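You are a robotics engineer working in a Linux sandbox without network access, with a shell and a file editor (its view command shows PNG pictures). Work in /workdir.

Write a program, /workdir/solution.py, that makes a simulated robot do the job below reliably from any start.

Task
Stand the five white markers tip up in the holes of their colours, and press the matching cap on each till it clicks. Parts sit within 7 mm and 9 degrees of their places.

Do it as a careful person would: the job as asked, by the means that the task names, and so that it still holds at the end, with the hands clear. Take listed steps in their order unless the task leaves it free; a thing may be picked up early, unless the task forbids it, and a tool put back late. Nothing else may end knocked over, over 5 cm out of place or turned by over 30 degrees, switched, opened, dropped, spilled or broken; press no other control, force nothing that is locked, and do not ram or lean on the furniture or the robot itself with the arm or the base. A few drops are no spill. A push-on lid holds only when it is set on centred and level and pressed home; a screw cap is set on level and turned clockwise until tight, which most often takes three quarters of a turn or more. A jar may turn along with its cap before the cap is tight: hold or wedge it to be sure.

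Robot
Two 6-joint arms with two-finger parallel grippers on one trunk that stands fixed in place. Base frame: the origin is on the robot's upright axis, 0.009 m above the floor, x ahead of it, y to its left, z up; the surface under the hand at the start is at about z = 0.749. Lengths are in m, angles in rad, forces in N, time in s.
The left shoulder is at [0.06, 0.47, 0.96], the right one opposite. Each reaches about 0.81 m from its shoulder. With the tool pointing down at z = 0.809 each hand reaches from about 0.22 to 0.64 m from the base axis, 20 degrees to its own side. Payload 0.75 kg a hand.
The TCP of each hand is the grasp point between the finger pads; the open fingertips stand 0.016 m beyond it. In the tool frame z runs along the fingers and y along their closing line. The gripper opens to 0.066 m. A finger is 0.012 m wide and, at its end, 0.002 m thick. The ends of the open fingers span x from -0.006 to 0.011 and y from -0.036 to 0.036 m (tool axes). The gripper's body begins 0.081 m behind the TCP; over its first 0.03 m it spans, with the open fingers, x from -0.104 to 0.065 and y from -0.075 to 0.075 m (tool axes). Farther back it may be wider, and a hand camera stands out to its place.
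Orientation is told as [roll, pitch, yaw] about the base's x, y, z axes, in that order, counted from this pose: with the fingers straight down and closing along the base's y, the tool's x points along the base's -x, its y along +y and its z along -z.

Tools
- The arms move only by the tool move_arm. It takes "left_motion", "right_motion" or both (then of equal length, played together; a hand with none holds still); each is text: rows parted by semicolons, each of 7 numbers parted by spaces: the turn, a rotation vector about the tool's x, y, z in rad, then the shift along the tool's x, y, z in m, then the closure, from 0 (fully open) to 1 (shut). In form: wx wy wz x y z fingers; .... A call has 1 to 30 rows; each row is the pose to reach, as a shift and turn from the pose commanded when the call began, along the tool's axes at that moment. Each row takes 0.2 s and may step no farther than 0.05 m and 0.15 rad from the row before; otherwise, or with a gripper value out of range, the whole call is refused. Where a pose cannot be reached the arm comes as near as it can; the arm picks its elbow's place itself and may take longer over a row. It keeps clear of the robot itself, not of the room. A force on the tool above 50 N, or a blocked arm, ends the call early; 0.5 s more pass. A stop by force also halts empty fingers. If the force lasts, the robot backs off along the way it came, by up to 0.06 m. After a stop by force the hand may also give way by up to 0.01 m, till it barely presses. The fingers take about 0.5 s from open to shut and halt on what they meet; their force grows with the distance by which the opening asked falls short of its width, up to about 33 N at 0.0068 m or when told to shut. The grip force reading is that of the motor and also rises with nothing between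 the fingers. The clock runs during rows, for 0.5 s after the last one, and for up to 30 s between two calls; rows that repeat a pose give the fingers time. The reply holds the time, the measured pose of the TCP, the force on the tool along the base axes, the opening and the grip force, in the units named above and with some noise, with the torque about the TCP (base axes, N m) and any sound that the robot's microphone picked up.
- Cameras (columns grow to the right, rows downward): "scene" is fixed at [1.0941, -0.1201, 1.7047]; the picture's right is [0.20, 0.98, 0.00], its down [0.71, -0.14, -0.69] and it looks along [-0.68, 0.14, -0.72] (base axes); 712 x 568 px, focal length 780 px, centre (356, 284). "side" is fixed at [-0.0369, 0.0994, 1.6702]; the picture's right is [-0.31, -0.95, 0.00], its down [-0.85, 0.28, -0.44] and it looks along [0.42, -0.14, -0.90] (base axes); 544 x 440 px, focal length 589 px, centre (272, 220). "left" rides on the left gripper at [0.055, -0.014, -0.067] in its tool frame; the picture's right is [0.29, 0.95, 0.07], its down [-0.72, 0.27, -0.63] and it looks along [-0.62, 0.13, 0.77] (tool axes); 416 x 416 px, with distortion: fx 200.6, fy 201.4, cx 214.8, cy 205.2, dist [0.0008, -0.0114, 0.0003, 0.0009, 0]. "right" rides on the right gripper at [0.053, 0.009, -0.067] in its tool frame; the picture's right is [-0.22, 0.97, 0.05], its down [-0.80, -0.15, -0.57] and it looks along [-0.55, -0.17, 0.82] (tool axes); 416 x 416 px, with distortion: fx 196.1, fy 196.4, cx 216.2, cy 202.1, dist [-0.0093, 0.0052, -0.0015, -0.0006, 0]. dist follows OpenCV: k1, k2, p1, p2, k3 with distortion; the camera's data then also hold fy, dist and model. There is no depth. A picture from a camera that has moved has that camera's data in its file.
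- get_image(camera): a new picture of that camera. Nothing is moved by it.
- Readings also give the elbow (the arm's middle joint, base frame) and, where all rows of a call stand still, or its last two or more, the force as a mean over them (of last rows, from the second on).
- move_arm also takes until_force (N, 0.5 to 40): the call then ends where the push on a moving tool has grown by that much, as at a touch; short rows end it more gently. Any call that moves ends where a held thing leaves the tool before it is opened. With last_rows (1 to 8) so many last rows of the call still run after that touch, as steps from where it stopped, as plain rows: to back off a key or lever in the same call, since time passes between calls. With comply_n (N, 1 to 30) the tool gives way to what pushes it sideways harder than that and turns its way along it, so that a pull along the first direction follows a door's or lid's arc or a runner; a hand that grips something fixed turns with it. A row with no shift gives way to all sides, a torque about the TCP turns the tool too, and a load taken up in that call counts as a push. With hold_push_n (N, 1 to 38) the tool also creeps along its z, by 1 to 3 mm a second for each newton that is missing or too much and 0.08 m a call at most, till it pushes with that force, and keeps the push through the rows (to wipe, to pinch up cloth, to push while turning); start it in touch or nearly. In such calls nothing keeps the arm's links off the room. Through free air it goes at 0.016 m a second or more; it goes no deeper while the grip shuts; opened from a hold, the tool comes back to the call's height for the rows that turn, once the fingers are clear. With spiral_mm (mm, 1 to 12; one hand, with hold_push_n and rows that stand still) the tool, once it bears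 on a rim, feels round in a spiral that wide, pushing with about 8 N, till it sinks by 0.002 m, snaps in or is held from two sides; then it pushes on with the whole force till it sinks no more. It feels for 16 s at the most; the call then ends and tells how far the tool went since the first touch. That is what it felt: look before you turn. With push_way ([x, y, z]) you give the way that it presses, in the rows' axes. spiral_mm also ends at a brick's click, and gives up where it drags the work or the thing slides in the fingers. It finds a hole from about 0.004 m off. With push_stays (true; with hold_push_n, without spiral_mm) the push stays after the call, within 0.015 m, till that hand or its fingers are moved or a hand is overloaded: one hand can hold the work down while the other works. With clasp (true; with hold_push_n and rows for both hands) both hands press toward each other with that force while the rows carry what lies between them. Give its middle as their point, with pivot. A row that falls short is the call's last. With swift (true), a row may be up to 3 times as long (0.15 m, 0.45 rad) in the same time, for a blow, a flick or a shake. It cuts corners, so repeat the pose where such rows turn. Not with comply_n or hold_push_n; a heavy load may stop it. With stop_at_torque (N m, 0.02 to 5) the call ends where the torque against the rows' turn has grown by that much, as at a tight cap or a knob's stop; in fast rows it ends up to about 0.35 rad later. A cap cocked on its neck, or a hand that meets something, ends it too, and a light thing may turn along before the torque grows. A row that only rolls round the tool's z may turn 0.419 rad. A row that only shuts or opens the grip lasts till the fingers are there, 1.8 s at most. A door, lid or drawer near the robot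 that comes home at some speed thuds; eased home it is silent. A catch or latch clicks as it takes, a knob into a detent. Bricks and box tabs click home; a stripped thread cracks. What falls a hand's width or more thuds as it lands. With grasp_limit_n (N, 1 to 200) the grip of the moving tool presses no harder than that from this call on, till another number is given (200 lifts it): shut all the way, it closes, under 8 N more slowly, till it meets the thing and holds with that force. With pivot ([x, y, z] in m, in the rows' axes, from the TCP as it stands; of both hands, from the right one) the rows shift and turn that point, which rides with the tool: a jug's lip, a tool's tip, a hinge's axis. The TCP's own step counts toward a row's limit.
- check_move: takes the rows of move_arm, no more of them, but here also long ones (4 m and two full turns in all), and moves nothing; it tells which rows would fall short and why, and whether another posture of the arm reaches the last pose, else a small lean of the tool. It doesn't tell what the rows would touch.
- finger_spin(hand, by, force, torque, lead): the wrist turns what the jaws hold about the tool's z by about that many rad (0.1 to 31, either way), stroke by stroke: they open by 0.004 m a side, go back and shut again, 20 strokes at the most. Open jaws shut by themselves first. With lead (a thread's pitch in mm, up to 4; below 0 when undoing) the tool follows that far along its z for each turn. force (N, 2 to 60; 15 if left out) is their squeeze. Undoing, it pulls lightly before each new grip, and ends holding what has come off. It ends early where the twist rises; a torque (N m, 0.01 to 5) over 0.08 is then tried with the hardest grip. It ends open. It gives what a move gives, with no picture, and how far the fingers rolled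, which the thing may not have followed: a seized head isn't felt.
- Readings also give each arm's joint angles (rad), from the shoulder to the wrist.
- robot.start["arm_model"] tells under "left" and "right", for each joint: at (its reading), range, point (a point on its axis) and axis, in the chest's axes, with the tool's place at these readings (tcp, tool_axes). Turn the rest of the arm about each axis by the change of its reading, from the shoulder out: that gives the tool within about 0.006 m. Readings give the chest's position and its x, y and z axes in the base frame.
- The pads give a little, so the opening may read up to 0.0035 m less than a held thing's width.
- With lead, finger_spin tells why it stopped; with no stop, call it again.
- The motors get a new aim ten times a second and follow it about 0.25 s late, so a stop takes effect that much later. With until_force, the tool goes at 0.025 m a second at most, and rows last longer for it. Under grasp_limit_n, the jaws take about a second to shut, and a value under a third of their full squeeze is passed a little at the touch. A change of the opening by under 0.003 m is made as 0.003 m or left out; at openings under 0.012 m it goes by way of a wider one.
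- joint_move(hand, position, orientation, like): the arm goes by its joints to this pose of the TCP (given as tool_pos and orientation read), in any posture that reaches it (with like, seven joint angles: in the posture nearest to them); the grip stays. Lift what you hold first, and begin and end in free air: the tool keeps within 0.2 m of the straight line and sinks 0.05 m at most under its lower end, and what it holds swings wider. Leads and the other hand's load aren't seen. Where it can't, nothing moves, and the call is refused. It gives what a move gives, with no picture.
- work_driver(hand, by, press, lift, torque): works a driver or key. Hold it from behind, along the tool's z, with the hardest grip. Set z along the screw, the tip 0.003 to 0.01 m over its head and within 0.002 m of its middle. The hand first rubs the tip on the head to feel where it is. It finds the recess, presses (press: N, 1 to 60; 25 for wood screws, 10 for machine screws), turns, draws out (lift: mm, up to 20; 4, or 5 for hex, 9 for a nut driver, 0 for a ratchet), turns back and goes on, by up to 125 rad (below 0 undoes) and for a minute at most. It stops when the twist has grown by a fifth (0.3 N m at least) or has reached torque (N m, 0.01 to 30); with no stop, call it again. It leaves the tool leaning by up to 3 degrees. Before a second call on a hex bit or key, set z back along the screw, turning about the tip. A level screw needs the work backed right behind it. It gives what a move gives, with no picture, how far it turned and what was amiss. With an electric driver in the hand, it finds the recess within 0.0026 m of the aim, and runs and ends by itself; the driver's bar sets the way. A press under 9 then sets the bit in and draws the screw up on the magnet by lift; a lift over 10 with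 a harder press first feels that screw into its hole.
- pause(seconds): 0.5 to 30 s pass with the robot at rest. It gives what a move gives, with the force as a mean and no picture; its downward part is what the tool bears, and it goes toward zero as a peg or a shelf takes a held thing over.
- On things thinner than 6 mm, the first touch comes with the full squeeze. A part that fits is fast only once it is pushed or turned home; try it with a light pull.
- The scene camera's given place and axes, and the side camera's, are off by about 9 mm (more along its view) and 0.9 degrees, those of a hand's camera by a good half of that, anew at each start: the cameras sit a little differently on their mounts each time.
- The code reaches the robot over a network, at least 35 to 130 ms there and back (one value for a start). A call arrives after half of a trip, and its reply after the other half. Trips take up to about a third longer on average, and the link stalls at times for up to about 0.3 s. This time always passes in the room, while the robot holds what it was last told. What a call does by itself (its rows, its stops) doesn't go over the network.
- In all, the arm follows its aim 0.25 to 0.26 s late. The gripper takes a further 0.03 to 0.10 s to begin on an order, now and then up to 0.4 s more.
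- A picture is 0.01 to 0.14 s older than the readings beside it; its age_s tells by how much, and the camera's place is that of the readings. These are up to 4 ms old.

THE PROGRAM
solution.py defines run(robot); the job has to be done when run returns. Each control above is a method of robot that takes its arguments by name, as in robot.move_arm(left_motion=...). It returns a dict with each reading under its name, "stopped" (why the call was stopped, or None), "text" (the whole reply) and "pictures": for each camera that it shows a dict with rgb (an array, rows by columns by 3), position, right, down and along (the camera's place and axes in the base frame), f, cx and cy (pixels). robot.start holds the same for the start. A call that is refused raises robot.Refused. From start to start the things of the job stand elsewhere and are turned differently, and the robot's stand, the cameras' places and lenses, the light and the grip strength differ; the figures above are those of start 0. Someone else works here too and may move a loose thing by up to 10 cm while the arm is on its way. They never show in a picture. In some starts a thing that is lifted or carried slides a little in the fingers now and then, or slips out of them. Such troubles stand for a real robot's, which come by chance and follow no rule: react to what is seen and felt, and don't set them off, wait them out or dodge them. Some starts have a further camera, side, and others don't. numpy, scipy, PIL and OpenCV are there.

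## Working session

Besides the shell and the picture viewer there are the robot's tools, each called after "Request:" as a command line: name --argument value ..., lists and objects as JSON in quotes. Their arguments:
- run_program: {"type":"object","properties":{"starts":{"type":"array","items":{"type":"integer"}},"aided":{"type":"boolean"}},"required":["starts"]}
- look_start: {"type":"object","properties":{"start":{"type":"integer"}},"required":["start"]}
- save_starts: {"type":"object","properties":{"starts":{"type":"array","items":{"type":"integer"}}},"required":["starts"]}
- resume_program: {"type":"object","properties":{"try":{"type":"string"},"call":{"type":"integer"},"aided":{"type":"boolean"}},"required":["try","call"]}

Start 0 reads:
time: 0.0
left_tool_pos: [0.3843, 0.162, 0.9755]
left_orientation: [0.012, 0.012, -0.004]
left_contact_force: [0.3, -0.1, 0.1]
left_moment: [-0.02, -0.01, 0.03]
left_gripper_width: 0.066
left_finger_force: 0.1
left_joint angles: [0.759, 0.333, 0.0, 1.4, 0.0, 1.426, 0.756]
left_elbow: [0.1721, 0.3641, 1.2239]
right_tool_pos: [0.3641, -0.2035, 1.027]
right_orientation: [-0.012, 0.012, 0.004]
right_contact_force: [-0.7, 0.5, -0.5]
right_moment: [0.01, -0.04, 0.0]
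right_gripper_width: 0.066
right_finger_force: 0.1
right_joint angles: [0.719, 0.166, 0.0, 1.47, 0.0, 1.524, 0.716]
right_elbow: [0.1421, -0.3991, 1.246]
chest position: [0.0002, 0.0, 0.96]
chest axes: [[1.0, 0.0, 0.0], [0.0, 1.0, 0.0], [0.0, 0.0, 1.0]]
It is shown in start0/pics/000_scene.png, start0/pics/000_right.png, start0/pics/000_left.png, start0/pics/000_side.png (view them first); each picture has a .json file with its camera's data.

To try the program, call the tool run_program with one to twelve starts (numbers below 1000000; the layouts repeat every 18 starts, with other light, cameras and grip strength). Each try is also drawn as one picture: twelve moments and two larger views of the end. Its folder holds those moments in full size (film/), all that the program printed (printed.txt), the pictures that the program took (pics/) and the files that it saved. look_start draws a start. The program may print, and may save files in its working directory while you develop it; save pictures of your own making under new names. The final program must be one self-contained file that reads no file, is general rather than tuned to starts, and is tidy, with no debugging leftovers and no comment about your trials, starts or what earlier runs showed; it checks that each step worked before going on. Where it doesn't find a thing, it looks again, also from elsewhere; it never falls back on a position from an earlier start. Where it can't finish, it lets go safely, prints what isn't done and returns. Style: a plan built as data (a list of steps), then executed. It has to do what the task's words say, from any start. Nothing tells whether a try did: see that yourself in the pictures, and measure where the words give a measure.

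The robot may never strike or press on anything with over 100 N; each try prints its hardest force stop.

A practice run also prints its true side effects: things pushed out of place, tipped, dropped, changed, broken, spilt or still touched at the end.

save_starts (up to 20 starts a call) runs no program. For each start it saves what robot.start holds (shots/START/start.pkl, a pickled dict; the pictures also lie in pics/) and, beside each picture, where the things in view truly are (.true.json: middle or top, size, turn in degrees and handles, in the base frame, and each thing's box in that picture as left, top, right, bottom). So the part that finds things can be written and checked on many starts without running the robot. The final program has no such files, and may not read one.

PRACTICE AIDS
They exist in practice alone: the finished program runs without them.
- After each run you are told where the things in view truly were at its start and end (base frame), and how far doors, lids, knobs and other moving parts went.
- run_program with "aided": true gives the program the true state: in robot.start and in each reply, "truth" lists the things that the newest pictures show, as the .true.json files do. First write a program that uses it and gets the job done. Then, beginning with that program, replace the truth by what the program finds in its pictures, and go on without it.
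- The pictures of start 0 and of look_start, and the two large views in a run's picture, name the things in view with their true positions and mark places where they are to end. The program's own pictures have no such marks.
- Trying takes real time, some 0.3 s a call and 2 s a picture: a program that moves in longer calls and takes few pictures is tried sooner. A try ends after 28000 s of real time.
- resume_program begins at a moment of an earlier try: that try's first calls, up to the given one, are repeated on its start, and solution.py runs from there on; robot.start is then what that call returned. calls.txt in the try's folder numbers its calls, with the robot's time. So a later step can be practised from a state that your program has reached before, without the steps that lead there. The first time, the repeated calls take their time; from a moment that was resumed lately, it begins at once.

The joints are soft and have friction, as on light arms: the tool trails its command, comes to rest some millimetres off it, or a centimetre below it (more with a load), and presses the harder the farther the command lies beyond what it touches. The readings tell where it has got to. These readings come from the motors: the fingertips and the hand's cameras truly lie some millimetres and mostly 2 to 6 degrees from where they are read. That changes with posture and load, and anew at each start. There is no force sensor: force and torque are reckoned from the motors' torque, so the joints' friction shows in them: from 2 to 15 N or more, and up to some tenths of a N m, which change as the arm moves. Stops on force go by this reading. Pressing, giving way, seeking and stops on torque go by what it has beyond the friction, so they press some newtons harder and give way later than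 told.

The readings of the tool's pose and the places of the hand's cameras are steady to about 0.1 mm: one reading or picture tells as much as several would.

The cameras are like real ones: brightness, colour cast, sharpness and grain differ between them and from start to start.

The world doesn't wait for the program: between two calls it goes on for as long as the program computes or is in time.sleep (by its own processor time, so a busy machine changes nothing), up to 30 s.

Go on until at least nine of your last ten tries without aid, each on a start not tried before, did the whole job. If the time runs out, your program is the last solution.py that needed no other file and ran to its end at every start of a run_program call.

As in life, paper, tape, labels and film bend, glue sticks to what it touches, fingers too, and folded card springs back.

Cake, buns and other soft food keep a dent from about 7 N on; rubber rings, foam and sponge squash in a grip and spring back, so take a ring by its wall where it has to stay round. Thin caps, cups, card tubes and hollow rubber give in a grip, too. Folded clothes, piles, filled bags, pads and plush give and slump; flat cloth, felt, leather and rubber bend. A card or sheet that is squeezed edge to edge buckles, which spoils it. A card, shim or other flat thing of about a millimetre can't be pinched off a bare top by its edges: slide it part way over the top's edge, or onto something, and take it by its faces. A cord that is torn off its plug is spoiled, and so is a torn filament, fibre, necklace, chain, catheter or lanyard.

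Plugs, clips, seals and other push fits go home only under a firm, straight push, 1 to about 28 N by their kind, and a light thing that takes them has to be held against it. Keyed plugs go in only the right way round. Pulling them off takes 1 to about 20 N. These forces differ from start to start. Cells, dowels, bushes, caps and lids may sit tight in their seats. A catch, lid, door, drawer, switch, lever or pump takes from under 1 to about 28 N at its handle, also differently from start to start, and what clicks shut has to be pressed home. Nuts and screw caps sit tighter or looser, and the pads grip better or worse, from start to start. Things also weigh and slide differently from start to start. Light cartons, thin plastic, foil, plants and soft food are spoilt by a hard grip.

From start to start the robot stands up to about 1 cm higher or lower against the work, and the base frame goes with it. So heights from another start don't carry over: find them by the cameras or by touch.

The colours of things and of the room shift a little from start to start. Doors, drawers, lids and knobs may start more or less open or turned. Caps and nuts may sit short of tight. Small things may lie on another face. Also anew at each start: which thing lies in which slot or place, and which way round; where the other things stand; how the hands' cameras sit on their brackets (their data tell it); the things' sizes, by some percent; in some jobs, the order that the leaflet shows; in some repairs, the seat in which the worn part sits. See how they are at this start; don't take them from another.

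```bash
cd /workdir; ls -laR . | head -50; cat start0/pics/*.json; nproc; free -g; python3 -c "import cv2, scipy, numpy; print(cv2.__version__, scipy.__version__, numpy.__version__)"
```

```text
.:
total 16
drwxr-xr-x  4 agent agent 4096 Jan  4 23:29 .
drwxr-xr-x 22 root  root  4096 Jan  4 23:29 ..
drwxr-xr-x  2 agent agent 4096 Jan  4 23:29 pics
drwxr-xr-x  3 agent agent 4096 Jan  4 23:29 start0

./pics:
total 8
drwxr-xr-x 2 agent agent 4096 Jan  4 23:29 .
drwxr-xr-x 4 agent agent 4096 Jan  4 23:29 ..

./start0:
total 12
drwxr-xr-x 3 agent agent 4096 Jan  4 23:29 .
drwxr-xr-x 4 agent agent 4096 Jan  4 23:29 ..
drwxr-xr-x 2 agent agent 4096 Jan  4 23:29 pics

./start0/pics:
total 1464
drwxr-xr-x 2 agent agent   4096 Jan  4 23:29 .
drwxr-xr-x 3 agent agent   4096 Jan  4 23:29 ..
-rw-r--r-- 1 agent agent    275 Jan  1  1970 000_left.json
-rw-r--r-- 1 agent agent 238638 Jan  1  1970 000_left.png
-rw-r--r-- 1 agent agent    279 Jan  1  1970 000_right.json
-rw-r--r-- 1 agent agent 256313 Jan  1  1970 000_right.png
-rw-r--r-- 1 agent agent    198 Jan  1  1970 000_scene.json
-rw-r--r-- 1 agent agent 563938 Jan  1  1970 000_scene.png
-rw-r--r-- 1 agent agent    200 Jan  1  1970 000_side.json
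-rw-r--r-- 1 agent agent 408669 Jan  1  1970 000_side.png
{"position": [0.3303, 0.1478, 1.044], "right": [-0.2922, 0.9546, -0.0577], "down": [0.7323, 0.262, 0.6285], "along": [0.6152, 0.1414, -0.7757], "f": 200.6, "cx": 214.8, "cy": 205.2, "fy": 201.4, "dist": [0.0008, -0.0114, 0.0003, 0.0009, 0], "model": "radial", "age_s": 0.025}{"position": [0.3115, -0.1925, 1.0935], "right": [0.2174, 0.9736, -0.0689], "down": [0.8117, -0.141, 0.5668], "along": [0.5421, -0.1791, -0.821], "f": 196.1, "cx": 216.2, "cy": 202.1, "fy": 196.4, "dist": [-0.0093, 0.0052, -0.0015, -0.0006, 0], "model": "radial", "age_s": 0.035}{"position": [1.0941, -0.1201, 1.7047], "right": [0.1977, 0.9803, 0.0], "down": [0.7054, -0.1423, -0.6944], "along": [-0.6807, 0.1373, -0.7196], "f": 780.3, "cx": 356.0, "cy": 284.0, "age_s": 0.082}{"position": [-0.0369, 0.0994, 1.6702], "right": [-0.3134, -0.9496, 0.0], "down": [-0.8506, 0.2807, -0.4447], "along": [0.4223, -0.1394, -0.8957], "f": 588.9, "cx": 272.0, "cy": 220.0, "age_s": 0.099}2
               total        used        free      shared  buff/cache   available
Mem:               3           0           3           0           0           3
Swap:              0           0           0
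4.12.0 1.16.1 2.3.5
```

View /workdir/start0/pics/000_scene.png

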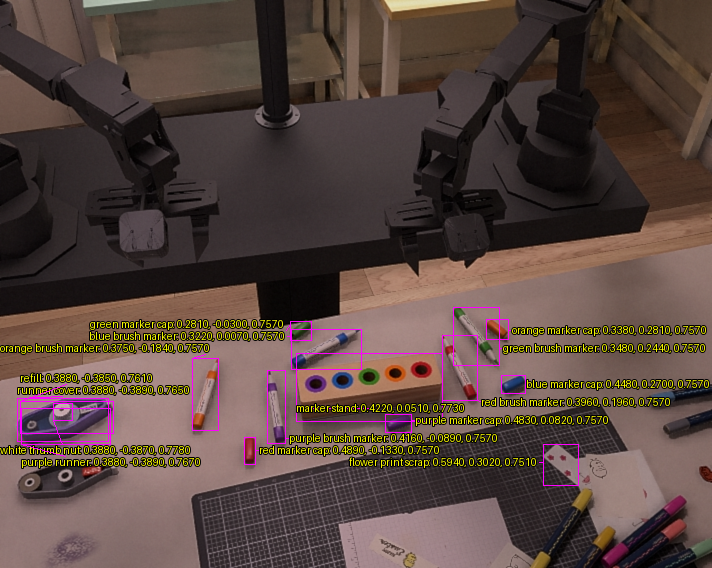

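View /workdir/start0/pics/000_right.png

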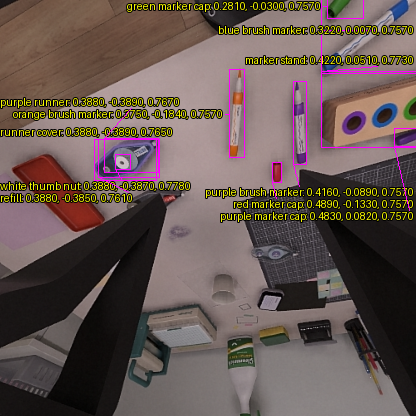

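View /workdir/start0/pics/000_left.png

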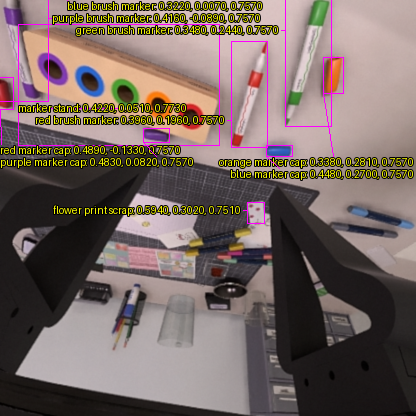

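View /workdir/start0/pics/000_side.png

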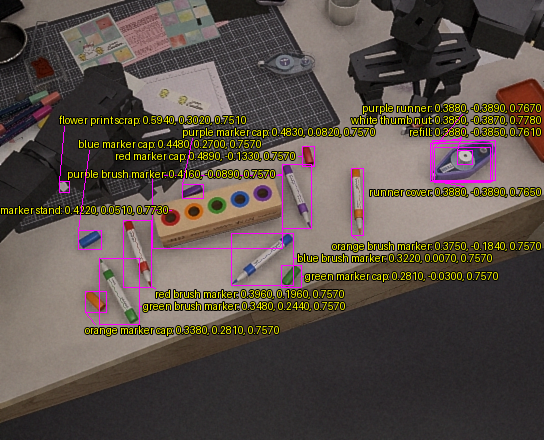

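Request:
save_starts --starts '[0,1,2,3,4,5,6,7,8,9,10,11,12,13,14,15,16,17,18,19]'

```text
shots/0: start.pkl, pics/000_scene.true.json, pics/000_right.true.json, pics/000_left.true.json, pics/000_side.true.json
shots/1: start.pkl, pics/000_scene.true.json, pics/000_right.true.json, pics/000_left.true.json, pics/000_side.true.json
shots/2: start.pkl, pics/000_scene.true.json, pics/000_right.true.json, pics/000_left.true.json, pics/000_side.true.json
shots/3: start.pkl, pics/000_scene.true.json, pics/000_right.true.json, pics/000_left.true.json, pics/000_side.true.json
shots/4: start.pkl, pics/000_scene.true.json, pics/000_right.true.json, pics/000_left.true.json, pics/000_side.true.json
shots/5: start.pkl, pics/000_scene.true.json, pics/000_right.true.json, pics/000_left.true.json, pics/000_side.true.json
shots/6: start.pkl, pics/000_scene.true.json, pics/000_right.true.json, pics/000_left.true.json, pics/000_side.true.json
shots/7: start.pkl, pics/000_scene.true.json, pics/000_right.true.json, pics/000_left.true.json, pics/000_side.true.json
shots/8: start.pkl, pics/000_scene.true.json, pics/000_right.true.json, pics/000_left.true.json, pics/000_side.true.json
shots/9: start.pkl, pics/000_scene.true.json, pics/000_right.true.json, pics/000_left.true.json, pics/000_side.true.json
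shots/10: start.pkl, pics/000_scene.true.json, pics/000_right.true.json, pics/000_left.true.json, pics/000_side.true.json
shots/11: start.pkl, pics/000_scene.true.json, pics/000_right.true.json, pics/000_left.true.json, pics/000_side.true.json
shots/12: start.pkl, pics/000_scene.true.json, pics/000_right.true.json, pics/000_left.true.json, pics/000_side.true.json
shots/13: start.pkl, pics/000_scene.true.json, pics/000_right.true.json, pics/000_left.true.json, pics/000_side.true.json
shots/14: start.pkl, pics/000_scene.true.json, pics/000_right.true.json, pics/000_left.true.json, pics/000_side.true.json
shots/15: start.pkl, pics/000_scene.true.json, pics/000_right.true.json, pics/000_left.true.json, pics/000_side.true.json
shots/16: start.pkl, pics/000_scene.true.json, pics/000_right.true.json, pics/000_left.true.json, pics/000_side.true.json
shots/17: start.pkl, pics/000_scene.true.json, pics/000_right.true.json, pics/000_left.true.json, pics/000_side.true.json
shots/18: start.pkl, pics/000_scene.true.json, pics/000_right.true.json, pics/000_left.true.json, pics/000_side.true.json
shots/19: start.pkl, pics/000_scene.true.json, pics/000_right.true.json, pics/000_left.true.json, pics/000_side.true.json
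```

```bash
cd /workdir; ls -R shots/0 shots/1; cat shots/0/pics/000_scene.true.json; python3 -c "
import pickle
s=pickle.load(open('shots/0/start.pkl','rb'))
for k,v in s.items():
    if k=='pictures':
        for c,p in v.items(): print(c,{a:(b.shape if a=='rgb' else b) for a,b in p.items()})
    else: print(k,':',v)
"
```

```text
shots/0:
pics
start.pkl

shots/0/pics:
000_left.json
000_left.png
000_left.true.json
000_right.json
000_right.png
000_right.true.json
000_scene.json
000_scene.png
000_scene.true.json
000_side.json
000_side.png
000_side.true.json

shots/1:
pics
start.pkl

shots/1/pics:
000_left.json
000_left.png
000_left.true.json
000_right.json
000_right.png
000_right.true.json
000_scene.json
000_scene.png
000_scene.true.json
000_side.json
000_side.png
000_side.true.json
{"time_s": 0.0, "things": [{"name": "marker stand", "centre": [0.422, 0.051, 0.773], "size": [0.208, 0.059, 0.047], "yaw": -91.0, "tilt": 0, "foot_top_z": [0.749, 0.796], "box": [296, 353, 442, 421]}, {"name": "red brush marker", "centre": [0.396, 0.196, 0.757], "size": [0.015, 0.015, 0.128], "yaw": 95.0, "tilt": 90, "foot_top_z": [0.749, 0.764], "box": [442, 335, 477, 400]}, {"name": "orange brush marker", "centre": [0.375, -0.184, 0.757], "size": [0.015, 0.015, 0.128], "yaw": 72.0, "tilt": 90, "foot_top_z": [0.749, 0.764], "box": [192, 358, 218, 430]}, {"name": "green brush marker", "centre": [0.348, 0.244, 0.757], "size": [0.015, 0.015, 0.128], "yaw": -75.0, "tilt": 90, "foot_top_z": [0.749, 0.764], "box": [453, 307, 499, 365]}, {"name": "blue brush marker", "centre": [0.322, 0.007, 0.757], "size": [0.015, 0.015, 0.128], "yaw": 23.0, "tilt": 90, "foot_top_z": [0.749, 0.764], "box": [291, 329, 361, 369]}, {"name": "purple brush marker", "centre": [0.416, -0.089, 0.757], "size": [0.015, 0.015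, 0.128], "yaw": 90.0, "tilt": 90, "foot_top_z": [0.749, 0.764], "box": [267, 370, 285, 443]}, {"name": "red marker cap", "centre": [0.489, -0.133, 0.757], "size": [0.015, 0.015, 0.035], "yaw": -6.0, "tilt": 90, "foot_top_z": [0.749, 0.764], "box": [244, 437, 255, 464]}, {"name": "orange marker cap", "centre": [0.338, 0.281, 0.757], "size": [0.015, 0.015, 0.035], "yaw": 30.0, "tilt": 90, "foot_top_z": [0.749, 0.764], "box": [486, 319, 508, 339]}, {"name": "green marker cap", "centre": [0.281, -0.03, 0.757], "size": [0.015, 0.015, 0.035], "yaw": 123.0, "tilt": 90, "foot_top_z": [0.749, 0.764], "box": [290, 321, 311, 340]}, {"name": "blue marker cap", "centre": [0.448, 0.27, 0.757], "size": [0.015, 0.015, 0.035], "yaw": -73.0, "tilt": 90, "foot_top_z": [0.749, 0.764], "box": [501, 375, 525, 393]}, {"name": "purple marker cap", "centre": [0.483, 0.082, 0.757], "size": [0.015, 0.015, 0.035], "yaw": -79.0, "tilt": 90, "foot_top_z": [0.749, 0.764], "box": [385, 414, 411, 432]}, {"name": "white thumb nut", "centre": [0.388, -0.387, 0.778], "size": [0.023, 0.023, 0.011], "yaw": -80.0, "tilt": 0, "foot_top_z": [0.773, 0.783], "box": [53, 403, 72, 420]}, {"name": "runner cover", "centre": [0.388, -0.389, 0.765], "size": [0.125, 0.055, 0.015], "yaw": -80.0, "tilt": 0, "foot_top_z": [0.758, 0.773], "box": [17, 398, 108, 441]}, {"name": "refill", "centre": [0.388, -0.385, 0.761], "size": [0.126, 0.047, 0.017], "yaw": -80.0, "tilt": 0, "foot_top_z": [0.752, 0.769], "box": [20, 401, 113, 433]}, {"name": "purple runner", "centre": [0.388, -0.389, 0.767], "size": [0.125, 0.055, 0.035], "yaw": -80.0, "tilt": 0, "foot_top_z": [0.749, 0.784], "box": [21, 408, 110, 444]}, {"name": "flower print scrap", "centre": [0.594, 0.302, 0.751], "size": [0.069, 0.031, 0.0], "yaw": -150.0, "tilt": 0, "foot_top_z":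 [0.751, 0.752], "box": [543, 444, 578, 485]}]}stopped : None
text : time: 0.0
left_tool_pos: [0.3843, 0.162, 0.9755]
left_orientation: [0.012, 0.012, -0.004]
left_contact_force: [0.3, -0.1, 0.1]
left_moment: [-0.02, -0.01, 0.03]
left_gripper_width: 0.066
left_finger_force: 0.1
left_joint angles: [0.759, 0.333, 0.0, 1.4, 0.0, 1.426, 0.756]
left_elbow: [0.1721, 0.3641, 1.2239]
right_tool_pos: [0.3641, -0.2035, 1.027]
right_orientation: [-0.012, 0.012, 0.004]
right_contact_force: [-0.7, 0.5, -0.5]
right_moment: [0.01, -0.04, 0.0]
right_gripper_width: 0.066
right_finger_force: 0.1
right_joint angles: [0.719, 0.166, 0.0, 1.47, 0.0, 1.524, 0.716]
right_elbow: [0.1421, -0.3991, 1.246]
chest position: [0.0002, 0.0, 0.96]
chest axes: [[1.0, 0.0, 0.0], [0.0, 1.0, 0.0], [0.0, 0.0, 1.0]]
time : 0.0
left_tool_pos : [0.3843, 0.162, 0.9755]
left_orientation : [0.012, 0.012, -0.004]
left_contact_force : [0.3, -0.1, 0.1]
left_moment : [-0.02, -0.01, 0.03]
left_gripper_width : 0.066
left_finger_force : 0.1
left_joint angles : [0.759, 0.333, 0.0, 1.4, 0.0, 1.426, 0.756]
left_elbow : [0.1721, 0.3641, 1.2239]
right_tool_pos : [0.3641, -0.2035, 1.027]
right_orientation : [-0.012, 0.012, 0.004]
right_contact_force : [-0.7, 0.5, -0.5]
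right_moment : [0.01, -0.04, 0.0]
right_gripper_width : 0.066
right_finger_force : 0.1
right_joint angles : [0.719, 0.166, 0.0, 1.47, 0.0, 1.524, 0.716]
right_elbow : [0.1421, -0.3991, 1.246]
chest position : [0.0002, 0.0, 0.96]
chest axes : [[1.0, 0.0, 0.0], [0.0, 1.0, 0.0], [0.0, 0.0, 1.0]]
scene {'position': array([ 1.0941, -0.1201,  1.7047]), 'right': array([0.1977, 0.9803, 0.    ]), 'down': array([ 0.7054, -0.1423, -0.6944]), 'along': array([-0.6807,  0.1373, -0.7196]), 'f': 780.3, 'cx': 356.0, 'cy': 284.0, 'age_s': 0.082, 'rgb': (568, 712, 3)}
right {'position': array([ 0.3115, -0.1925,  1.0935]), 'right': array([ 0.2174,  0.9736, -0.0689]), 'down': array([ 0.8117, -0.141 ,  0.5668]), 'along': array([ 0.5421, -0.1791, -0.821 ]), 'f': 196.1, 'cx': 216.2, 'cy': 202.1, 'fy': 196.4, 'dist': array([-0.0093,  0.0052, -0.0015, -0.0006,  0.    ]), 'model': 'radial', 'age_s': 0.035, 'rgb': (416, 416, 3)}
left {'position': array([0.3303, 0.1478, 1.044 ]), 'right': array([-0.2922,  0.9546, -0.0577]), 'down': array([0.7323, 0.262 , 0.6285]), 'along': array([ 0.6152,  0.1414, -0.7757]), 'f': 200.6, 'cx': 214.8, 'cy': 205.2, 'fy': 201.4, 'dist': array([ 0.0008, -0.0114,  0.0003,  0.0009,  0.    ]), 'model': 'radial', 'age_s': 0.025, 'rgb': (416, 416, 3)}
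side {'position': array([-0.0369,  0.0994,  1.6702]), 'right': array([-0.3134, -0.9496,  0.    ]), 'down': array([-0.8506,  0.2807, -0.4447]), 'along': array([ 0.4223, -0.1394, -0.8957]), 'f': 588.9, 'cx': 272.0, 'cy': 220.0, 'age_s': 0.099, 'rgb': (440, 544, 3)}
arm_model : {'left': {'at': [0.75992, 0.33371, 0.00017, 1.4001, 0.00035, 1.42541, 0.75573], 'range': [[-3.05433, 3.05433], [-1.81514, 1.22173], [0.0, 0.0], [0.03491, 3.10669], [-3.05433, 3.05433], [-1.8326, 2.19911], [-3.05433, 3.05433]], 'point': [[0.06, 0.47, -0.0481], [0.06, 0.47, 0.0], [0.06, 0.47, 0.0], [0.172, 0.3635, 0.2639], [0.3151, 0.2276, 0.2315], [0.3866, 0.1596, 0.2153], [0.3852, 0.1609, 0.1105]], 'axis': [[0.0, 0.0, -1.0], [0.6889, 0.7249, 0.0], [0.0, 0.0, 0.0], [0.6889, 0.7249, 0.0], [-0.7152, 0.6798, 0.1623], [0.6889, 0.7249, -0.0004], [0.0131, -0.0119, 0.9998]], 'slides': [False, False, False, False, False, False, False], 'tcp': [0.3841, 0.162, 0.0155], 'tool_axes': [[-0.9999, 0.0033, 0.0123], [0.0034, 0.9999, 0.0119], [-0.0123, 0.0119, -0.9999]]}, 'right': {'at': [0.71977, 0.16633, 0.0, 1.46904, 0.0, 1.52385, 0.71611], 'range': [[-3.05433, 3.05433], [-1.81514, 1.22173], [0.0, 0.0], [0.03491, 3.10669], [-3.05433, 3.05433], [-1.8326, 2.19911], [-3.05433, 3.05433]], 'point': [[0.06, -0.47, -0.048], [0.06, -0.47, 0.0], [0.06, -0.47, 0.0], [0.1415, -0.3985, 0.286], [0.2916, -0.267, 0.2731], [0.3666, -0.2012, 0.2666], [0.3653, -0.2024, 0.1619]], 'axis': [[0.0, 0.0, 1.0], [-0.6592, 0.7519, 0.0], [0.0, 0.0, 0.0], [-0.6592, 0.7519, 0.0], [0.7504, 0.6578, -0.0645], [-0.6592, 0.7519, 0.0], [-0.0132, -0.0116, -0.9998]], 'slides': [False, False, False, False, False, False, False], 'tcp': [0.3641, -0.2035, 0.0669], 'tool_axes': [[-0.9999, -0.0028, 0.0125], [-0.003, 0.9999, -0.0116], [-0.0124, -0.0116, -0.9999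]]}}
```

```bash
cd /workdir; mkdir -p dev; cat > dev/summ.py <<'E'
import pickle,json,glob,numpy as np,cv2,os
for i in range(20):
    s=pickle.load(open(f'shots/{i}/start.pkl','rb'))
    th={}
    for f in glob.glob(f'shots/{i}/pics/*.true.json'):
        for t in json.load(open(f))['things']: th[t['name']]=t
    print('==',i,{c:(p['rgb'].shape[:2],round(p['f'])) for c,p in s['pictures'].items()}, s['pictures']['scene']['position'], s['left_tool_pos'],s['right_tool_pos'],s['chest position'])
    t=th['marker stand'];print('  stand',t['centre'],t['size'],t['yaw'],t['foot_top_z'])
    print('  M',' '.join(f"{n[0]}({t['centre'][0]:.3f},{t['centre'][1]:.3f},{t['yaw']:.0f},{t['tilt']})" for n,t in th.items() if 'brush marker' in n),th['red brush marker']['size'])
    print('  C',' '.join(f"{n[0]}({t['centre'][0]:.3f},{t['centre'][1]:.3f},{t['yaw']:.0f},{t['tilt']})" for n,t in th.items() if 'marker cap' in n),th['red marker cap']['size'])
    print('  O',[(n,t['centre'][:2]) for n,t in th.items() if 'marker' not in n])
E
python3 dev/summ.py
```

```text
== 0 {'scene': ((568, 712), 780), 'right': ((416, 416), 196), 'left': ((416, 416), 201), 'side': ((440, 544), 589)} [ 1.0941 -0.1201  1.7047] [0.3843, 0.162, 0.9755] [0.3641, -0.2035, 1.027] [0.0002, 0.0, 0.96]
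  stand [0.422, 0.051, 0.773] [0.208, 0.059, 0.047] -91.0 [0.749, 0.796]
  M r(0.396,0.196,95,90) o(0.375,-0.184,72,90) g(0.348,0.244,-75,90) b(0.322,0.007,23,90) p(0.416,-0.089,90,90) [0.015, 0.015, 0.128]
  C r(0.489,-0.133,-6,90) o(0.338,0.281,30,90) g(0.281,-0.030,123,90) b(0.448,0.270,-73,90) p(0.483,0.082,-79,90) [0.015, 0.015, 0.035]
  O [('white thumb nut', [0.388, -0.387]), ('runner cover', [0.388, -0.389]), ('refill', [0.388, -0.385]), ('purple runner', [0.388, -0.389]), ('flower print scrap', [0.594, 0.302])]
== 1 {'scene': ((568, 712), 712), 'right': ((416, 416), 216), 'left': ((416, 416), 206), 'side': ((440, 544), 490)} [ 0.8143 -0.3938  1.5375] [0.3745, 0.3689, 1.0686] [0.347, -0.0546, 0.9919] [0.0, -0.0, 0.9602]
  stand [0.548, 0.132, 0.789] [0.202, 0.057, 0.046] 173.0 [0.765, 0.814]
  M r(0.371,0.090,-3,90) o(0.469,0.242,103,90) g(0.457,-0.024,96,90) b(0.497,0.046,-106,90) p(0.471,0.333,108,90) [0.015, 0.015, 0.125]
  C r(0.356,-0.173,-147,90) o(0.360,0.229,-41,90) g(0.380,0.289,63,90) b(0.344,-0.086,-113,90) p(0.558,0.317,105,90) [0.015, 0.015, 0.034]
  O [('white thumb nut', [0.405, -0.351]), ('runner cover', [0.407, -0.353]), ('refill', [0.404, -0.349]), ('purple runner', [0.407, -0.353]), ('cassette', [0.524, -0.34])]
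== 2 {'scene': ((568, 712), 675), 'right': ((416, 416), 194), 'left': ((416, 416), 185), 'side': ((440, 544), 604)} [0.7183 0.6161 1.3673] [0.3458, 0.434, 1.1083] [0.2839, 0.0429, 0.9818] [-0.0001, 0.0, 0.96]
  stand [0.4, 0.188, 0.781] [0.209, 0.059, 0.047] -84.0 [0.757, 0.805]
  M r(0.359,0.041,-85,90) o(0.368,-0.010,82,90) g(0.214,0.258,8,90) b(0.341,0.423,-99,90) p(0.328,0.324,-70,90) [0.015, 0.015, 0.129]
  C r(0.269,0.099,-90,90) o(0.312,-0.056,-35,90) g(0.333,0.223,-54,90) b(0.229,0.147,159,90) p(0.283,0.202,10,90) [0.015, 0.015, 0.035]
  O [('cassette', [0.39, -0.213]), ('flower print scrap', [0.507, 0.466]), ('sky blue brush end cap', [0.418, 0.638]), ('light yellow fine end cap', [0.565, 0.463]), ('trial print card', [0.546, 0.521])]
== 3 {'scene': ((568, 712), 614), 'right': ((416, 416), 192), 'left': ((416, 416), 203), 'side': ((440, 544), 604)} [0.7442 0.6083 1.4686] [0.3287, 0.3302, 1.0259] [0.3439, -0.0701, 0.9776] [-0.0, 0.0, 0.9601]
  stand [0.517, 0.137, 0.776] [0.204, 0.058, 0.046] -16.0 [0.751, 0.801]
  M r(0.366,0.092,-174,90) o(0.418,-0.053,-71,90) g(0.462,0.062,-93,90) b(0.420,0.293,-85,90) p(0.416,0.250,-84,90) [0.015, 0.015, 0.126]
  C r(0.525,-0.063,139,90) o(0.475,0.431,3,90) g(0.414,0.368,-180,90) b(0.424,-0.139,-40,90) p(0.319,0.155,-151,90) [0.015, 0.015, 0.034]
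  O [('white thumb nut', [0.422, -0.299]), ('runner cover', [0.421, -0.301]), ('refill', [0.423, -0.296]), ('purple runner', [0.421, -0.301]), ('flower print scrap', [0.619, 0.373])]
== 4 {'scene': ((568, 712), 733), 'right': ((416, 416), 184), 'left': ((416, 416), 208), 'side': ((440, 544), 604)} [0.9092 0.0536 1.5032] [0.2978, 0.1914, 1.091] [0.2857, -0.0384, 1.0389] [0.0, 0.0, 0.96]
  stand [0.46, 0.112, 0.786] [0.211, 0.06, 0.048] -87.0 [0.762, 0.81]
  M r(0.473,-0.042,-95,90) o(0.429,0.240,-85,90) g(0.402,0.269,-86,90) b(0.434,-0.078,-84,90) p(0.388,0.141,-161,90) [0.015, 0.015, 0.13]
  C r(0.337,-0.089,-48,90) o(0.390,0.001,179,90) g(0.380,0.347,-146,90) b(0.544,-0.091,-146,90) p(0.349,0.057,-132,90) [0.015, 0.015, 0.036]
  O [('white thumb nut', [0.393, -0.359]), ('runner cover', [0.395, -0.361]), ('refill', [0.392, -0.357]), ('purple runner', [0.395, -0.361])]
== 5 {'scene': ((568, 712), 763), 'right': ((416, 416), 220), 'left': ((416, 416), 217), 'side': ((440, 544), 604)} [ 0.8343 -0.1381  1.577 ] [0.3197, 0.149, 1.0066] [0.3579, -0.2134, 1.0002] [0.0001, 0.0001, 0.96]
  stand [0.471, 0.019, 0.775] [0.204, 0.058, 0.046] -80.0 [0.752, 0.798]
  M r(0.444,-0.109,-91,90) o(0.409,-0.177,97,90) g(0.377,0.186,-84,90) b(0.424,0.236,-95,90) p(0.397,0.066,-3,90) [0.015, 0.015, 0.126]
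  C r(0.399,-0.067,24,90) o(0.480,0.332,-78,90) g(0.470,-0.265,84,90) b(0.321,-0.161,104,90) p(0.325,0.080,63,90) [0.015, 0.015, 0.034]
  O [('white thumb nut', [0.354, -0.447]), ('runner cover', [0.354, -0.449]), ('refill', [0.354, -0.444]), ('purple runner', [0.354, -0.449]), ('cassette', [0.512, -0.397])]
== 6 {'scene': ((568, 712), 780), 'right': ((416, 416), 198), 'left': ((416, 416), 180), 'side': ((440, 544), 604)} [0.9225 0.1729 1.468 ] [0.328, 0.2603, 1.1152] [0.3473, -0.0565, 0.9921] [0.0001, -0.0, 0.9601]
  stand [0.433, 0.219, 0.791] [0.211, 0.06, 0.048] -174.0 [0.766, 0.816]
  M r(0.365,0.274,-98,90) o(0.395,0.339,-92,90) g(0.403,0.020,90,90) b(0.257,0.135,-179,90) p(0.388,-0.037,82,90) [0.015, 0.015, 0.13]
  C r(0.455,0.078,-23,90) o(0.306,0.372,86,90) g(0.383,0.064,70,90) b(0.460,0.391,99,90) p(0.382,-0.097,111,90) [0.015, 0.015, 0.036]
  O [('white thumb nut', [0.371, -0.326]), ('runner cover', [0.371, -0.328]), ('refill', [0.369, -0.323]), ('purple runner', [0.371, -0.328]), ('cassette', [0.49, -0.302])]
== 7 {'scene': ((568, 712), 780), 'right': ((416, 416), 185), 'left': ((416, 416), 184), 'side': ((440, 544), 473)} [-0.3833  0.6326  1.5784] [0.3186, 0.152, 1.0187] [0.2756, -0.0833, 1.0643] [0.0001, 0.0002, 0.9599]
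  stand [0.495, 0.025, 0.792] [0.21, 0.059, 0.047] -91.0 [0.767, 0.817]
  M r(0.305,-0.007,10,90) o(0.345,0.162,-100,90) g(0.388,0.116,-74,90) b(0.354,-0.221,-103,90) p(0.429,-0.163,99,90) [0.015, 0.015, 0.13]
  C r(0.340,0.237,73,90) o(0.368,-0.064,-149,90) g(0.310,-0.112,-83,90) b(0.370,-0.307,-147,90) p(0.506,0.156,-178,85) [0.015, 0.015, 0.035]
  O [('flower print scrap', [0.598, 0.238]), ('sky blue brush end cap', [0.524, 0.417]), ('light yellow fine end cap', [0.655, 0.23]), ('trial print card', [0.641, 0.289]), ('slate grey brush end cap', [0.574, 0.414])]
== 8 {'scene': ((568, 712), 776), 'right': ((416, 416), 194), 'left': ((416, 416), 168), 'side': ((440, 544), 604)} [ 0.7626 -0.0095  1.5992] [0.2849, 0.0421, 1.0372] [0.3565, -0.287, 1.0767] [-0.0002, 0.0, 0.9599]
  stand [0.451, -0.152, 0.784] [0.206, 0.058, 0.047] -92.0 [0.761, 0.807]
  M r(0.440,-0.013,84,90) o(0.404,0.106,-64,90) g(0.400,-0.353,-105,90) b(0.346,-0.109,162,90) p(0.396,-0.298,93,90) [0.015, 0.015, 0.127]
  C r(0.304,0.061,-155,90) o(0.315,-0.264,145,90) g(0.308,-0.200,18,90) b(0.383,-0.217,-97,90) p(0.398,-0.141,-90,90) [0.015, 0.015, 0.035]
  O [('flower print scrap', [0.617, 0.077]), ('sky blue brush end cap', [0.563, 0.264]), ('clear tape runner', [0.656, -0.401]), ('cassette', [0.454, -0.591])]
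== 9 {'scene': ((568, 712), 735), 'right': ((416, 416), 211), 'left': ((416, 416), 203), 'side': ((440, 544), 604)} [ 0.8408 -0.1122  1.4916] [0.3434, 0.2386, 1.0644] [0.2884, -0.0135, 1.0571] [-0.0001, -0.0001, 0.9601]
  stand [0.47, 0.188, 0.788] [0.206, 0.058, 0.047] -82.0 [0.764, 0.811]
  M r(0.410,-0.025,82,90) o(0.406,0.014,-92,90) g(0.397,0.354,-79,90) b(0.395,0.411,-76,90) p(0.339,0.197,-31,90) [0.015, 0.015, 0.127]
  C r(0.371,-0.091,63,90) o(0.283,0.331,33,90) g(0.351,0.084,-103,90) b(0.399,0.222,-105,90) p(0.412,0.080,111,90) [0.015, 0.015, 0.035]
  O [('white thumb nut', [0.422, -0.265]), ('runner cover', [0.42, -0.267]), ('refill', [0.423, -0.263]), ('purple runner', [0.42, -0.267]), ('flower print scrap', [0.597, 0.43])]
== 10 {'scene': ((568, 712), 641), 'right': ((416, 416), 187), 'left': ((416, 416), 199), 'side': ((440, 544), 486)} [0.4125 0.8323 1.3637] [0.281, 0.4135, 1.1053] [0.2856, 0.0326, 0.9724] [-0.0001, 0.0, 0.96]
  stand [0.336, 0.198, 0.771] [0.206, 0.058, 0.047] -82.0 [0.748, 0.795]
  M r(0.258,0.382,96,90) o(0.300,0.335,-94,90) g(0.334,0.007,-76,90) b(0.342,0.056,104,90) p(0.235,0.218,-170,90) [0.015, 0.015, 0.127]
  C r(0.210,0.039,140,90) o(0.285,0.109,-97,90) g(0.279,0.496,-169,90) b(0.325,-0.056,2,90) p(0.244,-0.082,118,90) [0.015, 0.015, 0.035]
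  O [('clear tape runner', [0.596, -0.011]), ('happy easter strip', [0.573, 0.202]), ('white thumb nut', [0.259, -0.319]), ('flower print scrap', [0.472, 0.451]), ('runner cover', [0.26, -0.321])]
== 11 {'scene': ((568, 712), 629), 'right': ((416, 416), 195), 'left': ((416, 416), 192), 'side': ((440, 544), 604)} [ 0.7245 -0.2211  1.5656] [0.3682, 0.1967, 1.0255] [0.3363, -0.1054, 1.0177] [-0.0, -0.0001, 0.96]
  stand [0.508, 0.046, 0.786] [0.206, 0.058, 0.047] -100.0 [0.763, 0.81]
  M r(0.447,-0.083,-95,90) o(0.449,-0.142,-84,90) g(0.369,0.005,160,90) b(0.404,0.113,104,90) p(0.489,0.248,82,90) [0.015, 0.015, 0.127]
  C r(0.371,0.207,81,90) o(0.442,0.054,85,90) g(0.352,-0.110,50,90) b(0.484,0.198,-155,90) p(0.542,-0.121,174,85) [0.015, 0.015, 0.035]
  O [('white thumb nut', [0.325, -0.364]), ('runner cover', [0.326, -0.366]), ('refill', [0.323, -0.361]), ('purple runner', [0.326, -0.366]), ('cassette', [0.472, -0.39])]
== 12 {'scene': ((568, 712), 732), 'right': ((416, 416), 197), 'left': ((416, 416), 179), 'side': ((440, 544), 604)} [ 0.8142 -0.3951  1.3167] [0.3154, 0.1596, 1.0827] [0.2772, -0.0775, 1.068] [0.0, -0.0, 0.9601]
  stand [0.459, 0.078, 0.784] [0.2, 0.057, 0.045] -102.0 [0.761, 0.806]
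  M r(0.368,0.249,91,90) o(0.396,-0.185,-90,90) g(0.409,-0.075,80,90) b(0.434,0.209,-91,90) p(0.329,0.156,174,90) [0.014, 0.014, 0.123]
  C r(0.304,-0.149,-84,90) o(0.289,0.163,128,90) g(0.365,0.003,153,90) b(0.385,0.105,135,90) p(0.342,0.305,-98,90) [0.014, 0.014, 0.034]
  O [('white thumb nut', [0.333, -0.404]), ('runner cover', [0.335, -0.405]), ('refill', [0.332, -0.401])]
== 13 {'scene': ((568, 712), 780), 'right': ((416, 416), 190), 'left': ((416, 416), 210), 'side': ((440, 544), 565)} [ 0.9654 -0.5016  1.7393] [0.345, 0.07, 1.0262] [0.3583, -0.2141, 1.0473] [0.0001, -0.0001, 0.96]
  stand [0.367, -0.252, 0.787] [0.198, 0.056, 0.045] -177.0 [0.765, 0.81]
  M r(0.366,0.153,75,90) o(0.285,-0.011,-172,90) g(0.370,0.231,-93,90) b(0.380,-0.190,-90,90) p(0.372,-0.106,96,90) [0.014, 0.014, 0.122]
  C r(0.342,0.271,-43,90) o(0.426,0.087,-14,90) g(0.335,-0.032,-76,90) b(0.384,0.017,-112,90) p(0.365,0.057,29,90) [0.014, 0.014, 0.033]
  O [('white thumb nut', [0.289, -0.442]), ('runner cover', [0.288, -0.444]), ('refill', [0.289, -0.439]), ('purple runner', [0.288, -0.444]), ('cassette', [0.461, -0.457])]
== 14 {'scene': ((568, 712), 664), 'right': ((416, 416), 184), 'left': ((416, 416), 170), 'side': ((440, 544), 604)} [0.8923 0.3139 1.5541] [0.3774, 0.4512, 1.0187] [0.3522, 0.0085, 0.9803] [0.0001, -0.0001, 0.9599]
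  stand [0.424, 0.137, 0.778] [0.201, 0.057, 0.046] 84.0 [0.755, 0.801]
  M r(0.445,-0.020,-91,90) o(0.435,0.346,-105,90) g(0.342,0.130,175,90) b(0.442,0.268,-88,90) p(0.417,-0.063,-95,90) [0.014, 0.014, 0.124]
  C r(0.518,-0.143,120,90) o(0.334,0.343,-98,90) g(0.431,0.444,-86,90) b(0.530,-0.068,-90,90) p(0.326,0.259,-159,90) [0.014, 0.014, 0.034]
  O [('sky blue brush end cap', [0.57, 0.571]), ('slate grey brush end cap', [0.62, 0.567]), ('flower print scrap', [0.641, 0.389])]
== 15 {'scene': ((568, 712), 714), 'right': ((416, 416), 201), 'left': ((416, 416), 227), 'side': ((440, 544), 604)} [0.4958 0.6283 1.4897] [0.3205, 0.1478, 1.0647] [0.3397, -0.0927, 1.0143] [0.0001, 0.0001, 0.96]
  stand [0.43, 0.049, 0.786] [0.206, 0.058, 0.047] -89.0 [0.762, 0.809]
  M r(0.371,-0.222,97,90) o(0.315,0.147,-102,90) g(0.371,0.238,71,90) b(0.303,-0.104,85,90) p(0.312,-0.014,-11,90) [0.015, 0.015, 0.127]
  C r(0.455,0.201,-100,90) o(0.416,-0.115,105,90) g(0.324,-0.167,176,90) b(0.428,0.313,126,90) p(0.262,-0.010,38,90) [0.015, 0.015, 0.035]
  O [('white thumb nut', [0.284, -0.396]), ('runner cover', [0.286, -0.397]), ('refill', [0.282, -0.395]), ('clear tape runner', [0.634, -0.209]), ('purple runner', [0.286, -0.397])]
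== 16 {'scene': ((568, 712), 724), 'right': ((416, 416), 187), 'left': ((416, 416), 184), 'side': ((440, 544), 604)} [ 0.8288 -0.3565  1.365 ] [0.3258, 0.136, 0.9928] [0.3051, -0.1777, 1.1088] [0.0001, 0.0, 0.9598]
  stand [0.454, 0.049, 0.79] [0.207, 0.058, 0.047] -94.0 [0.766, 0.813]
  M r(0.413,0.199,-85,90) o(0.339,0.244,89,90) g(0.424,-0.091,-88,90) b(0.425,-0.130,-89,90) p(0.383,0.093,-9,90) [0.015, 0.015, 0.128]
  C r(0.310,-0.084,61,90) o(0.436,0.260,1,90) g(0.333,0.015,44,90) b(0.285,0.051,-45,90) p(0.354,-0.211,-57,90) [0.015, 0.015, 0.035]
  O [('flower print scrap', [0.595, 0.298]), ('white thumb nut', [0.338, -0.423]), ('runner cover', [0.339, -0.425]), ('refill', [0.336, -0.421]), ('purple runner', [0.339, -0.425])]
== 17 {'scene': ((568, 712), 654), 'right': ((416, 416), 209), 'left': ((416, 416), 187), 'side': ((440, 544), 467)} [ 0.8896 -0.1113  1.548 ] [0.2956, 0.1952, 1.0963] [0.2824, -0.0554, 1.0436] [0.0, 0.0002, 0.9599]
  stand [0.543, 0.026, 0.773] [0.204, 0.058, 0.046] -167.0 [0.748, 0.798]
  M r(0.432,-0.173,102,90) o(0.447,0.143,-91,90) g(0.378,0.026,-173,90) b(0.438,-0.105,78,90) p(0.458,0.227,-121,90) [0.015, 0.015, 0.126]
  C r(0.439,-0.246,-142,90) o(0.349,-0.258,-37,90) g(0.356,0.288,-117,90) b(0.315,0.084,142,90) p(0.504,0.272,-101,90) [0.015, 0.015, 0.034]
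  O [('white thumb nut', [0.349, -0.39]), ('runner cover', [0.35, -0.391]), ('refill', [0.349, -0.387])]
== 18 {'scene': ((568, 712), 710), 'right': ((416, 416), 193), 'left': ((416, 416), 200), 'side': ((440, 544), 489)} [ 0.8525 -0.0589  1.4574] [0.3825, 0.1659, 0.9756] [0.3209, -0.1465, 1.01] [0.0, 0.0, 0.9599]
  stand [0.422, 0.051, 0.773] [0.208, 0.059, 0.047] -91.0 [0.749, 0.796]
  M r(0.396,0.196,95,90) o(0.375,-0.184,72,90) g(0.348,0.244,-75,90) b(0.322,0.007,23,90) p(0.416,-0.089,90,90) [0.015, 0.015, 0.128]
  C r(0.489,-0.133,-6,90) o(0.338,0.281,30,90) g(0.281,-0.030,123,90) b(0.448,0.270,-73,90) p(0.483,0.082,-79,90) [0.015, 0.015, 0.035]
  O [('flower print scrap', [0.594, 0.302]), ('white thumb nut', [0.388, -0.387]), ('runner cover', [0.388, -0.389]), ('refill', [0.388, -0.385]), ('purple runner', [0.388, -0.389])]
== 19 {'scene': ((568, 712), 755), 'right': ((416, 416), 227), 'left': ((416, 416), 170), 'side': ((440, 544), 604)} [ 0.9815 -0.2076  1.5029] [0.3478, 0.2863, 1.0757] [0.3517, -0.011, 0.991] [-0.0003, 0.0001, 0.9599]
  stand [0.548, 0.132, 0.789] [0.202, 0.057, 0.046] 173.0 [0.765, 0.814]
  M r(0.371,0.090,-3,90) o(0.469,0.242,103,90) g(0.457,-0.024,96,90) b(0.497,0.046,-106,90) p(0.471,0.333,108,90) [0.015, 0.015, 0.125]
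  C r(0.356,-0.173,-147,90) o(0.360,0.229,-41,90) g(0.380,0.289,63,90) b(0.344,-0.086,-113,90) p(0.558,0.317,105,90) [0.015, 0.015, 0.034]
  O [('white thumb nut', [0.405, -0.351]), ('runner cover', [0.407, -0.353]), ('refill', [0.404, -0.349]), ('purple runner', [0.407, -0.353]), ('cassette', [0.524, -0.34])]
```

```bash
cd /workdir; cat > dev/mont.py <<'E'
import pickle,numpy as np,cv2
for k in range(4):
    ims=[]
    for i in range(k*6,min(20,k*6+6)):
        s=pickle.load(open(f'shots/{i}/start.pkl','rb'))
        im=cv2.resize(s['pictures']['scene']['rgb'],(712,568))[:,:,::-1].copy()
        cv2.putText(im,str(i),(10,30),0,1,(0,255,255),2)
        ims.append(im)
    while len(ims)<6: ims.append(ims[0]*0)
    cv2.imwrite(f'dev/m{k}.png',np.vstack([np.hstack(ims[:3]),np.hstack(ims[3:])]))
E
python3 dev/mont.py
```

```text
(no output)
```

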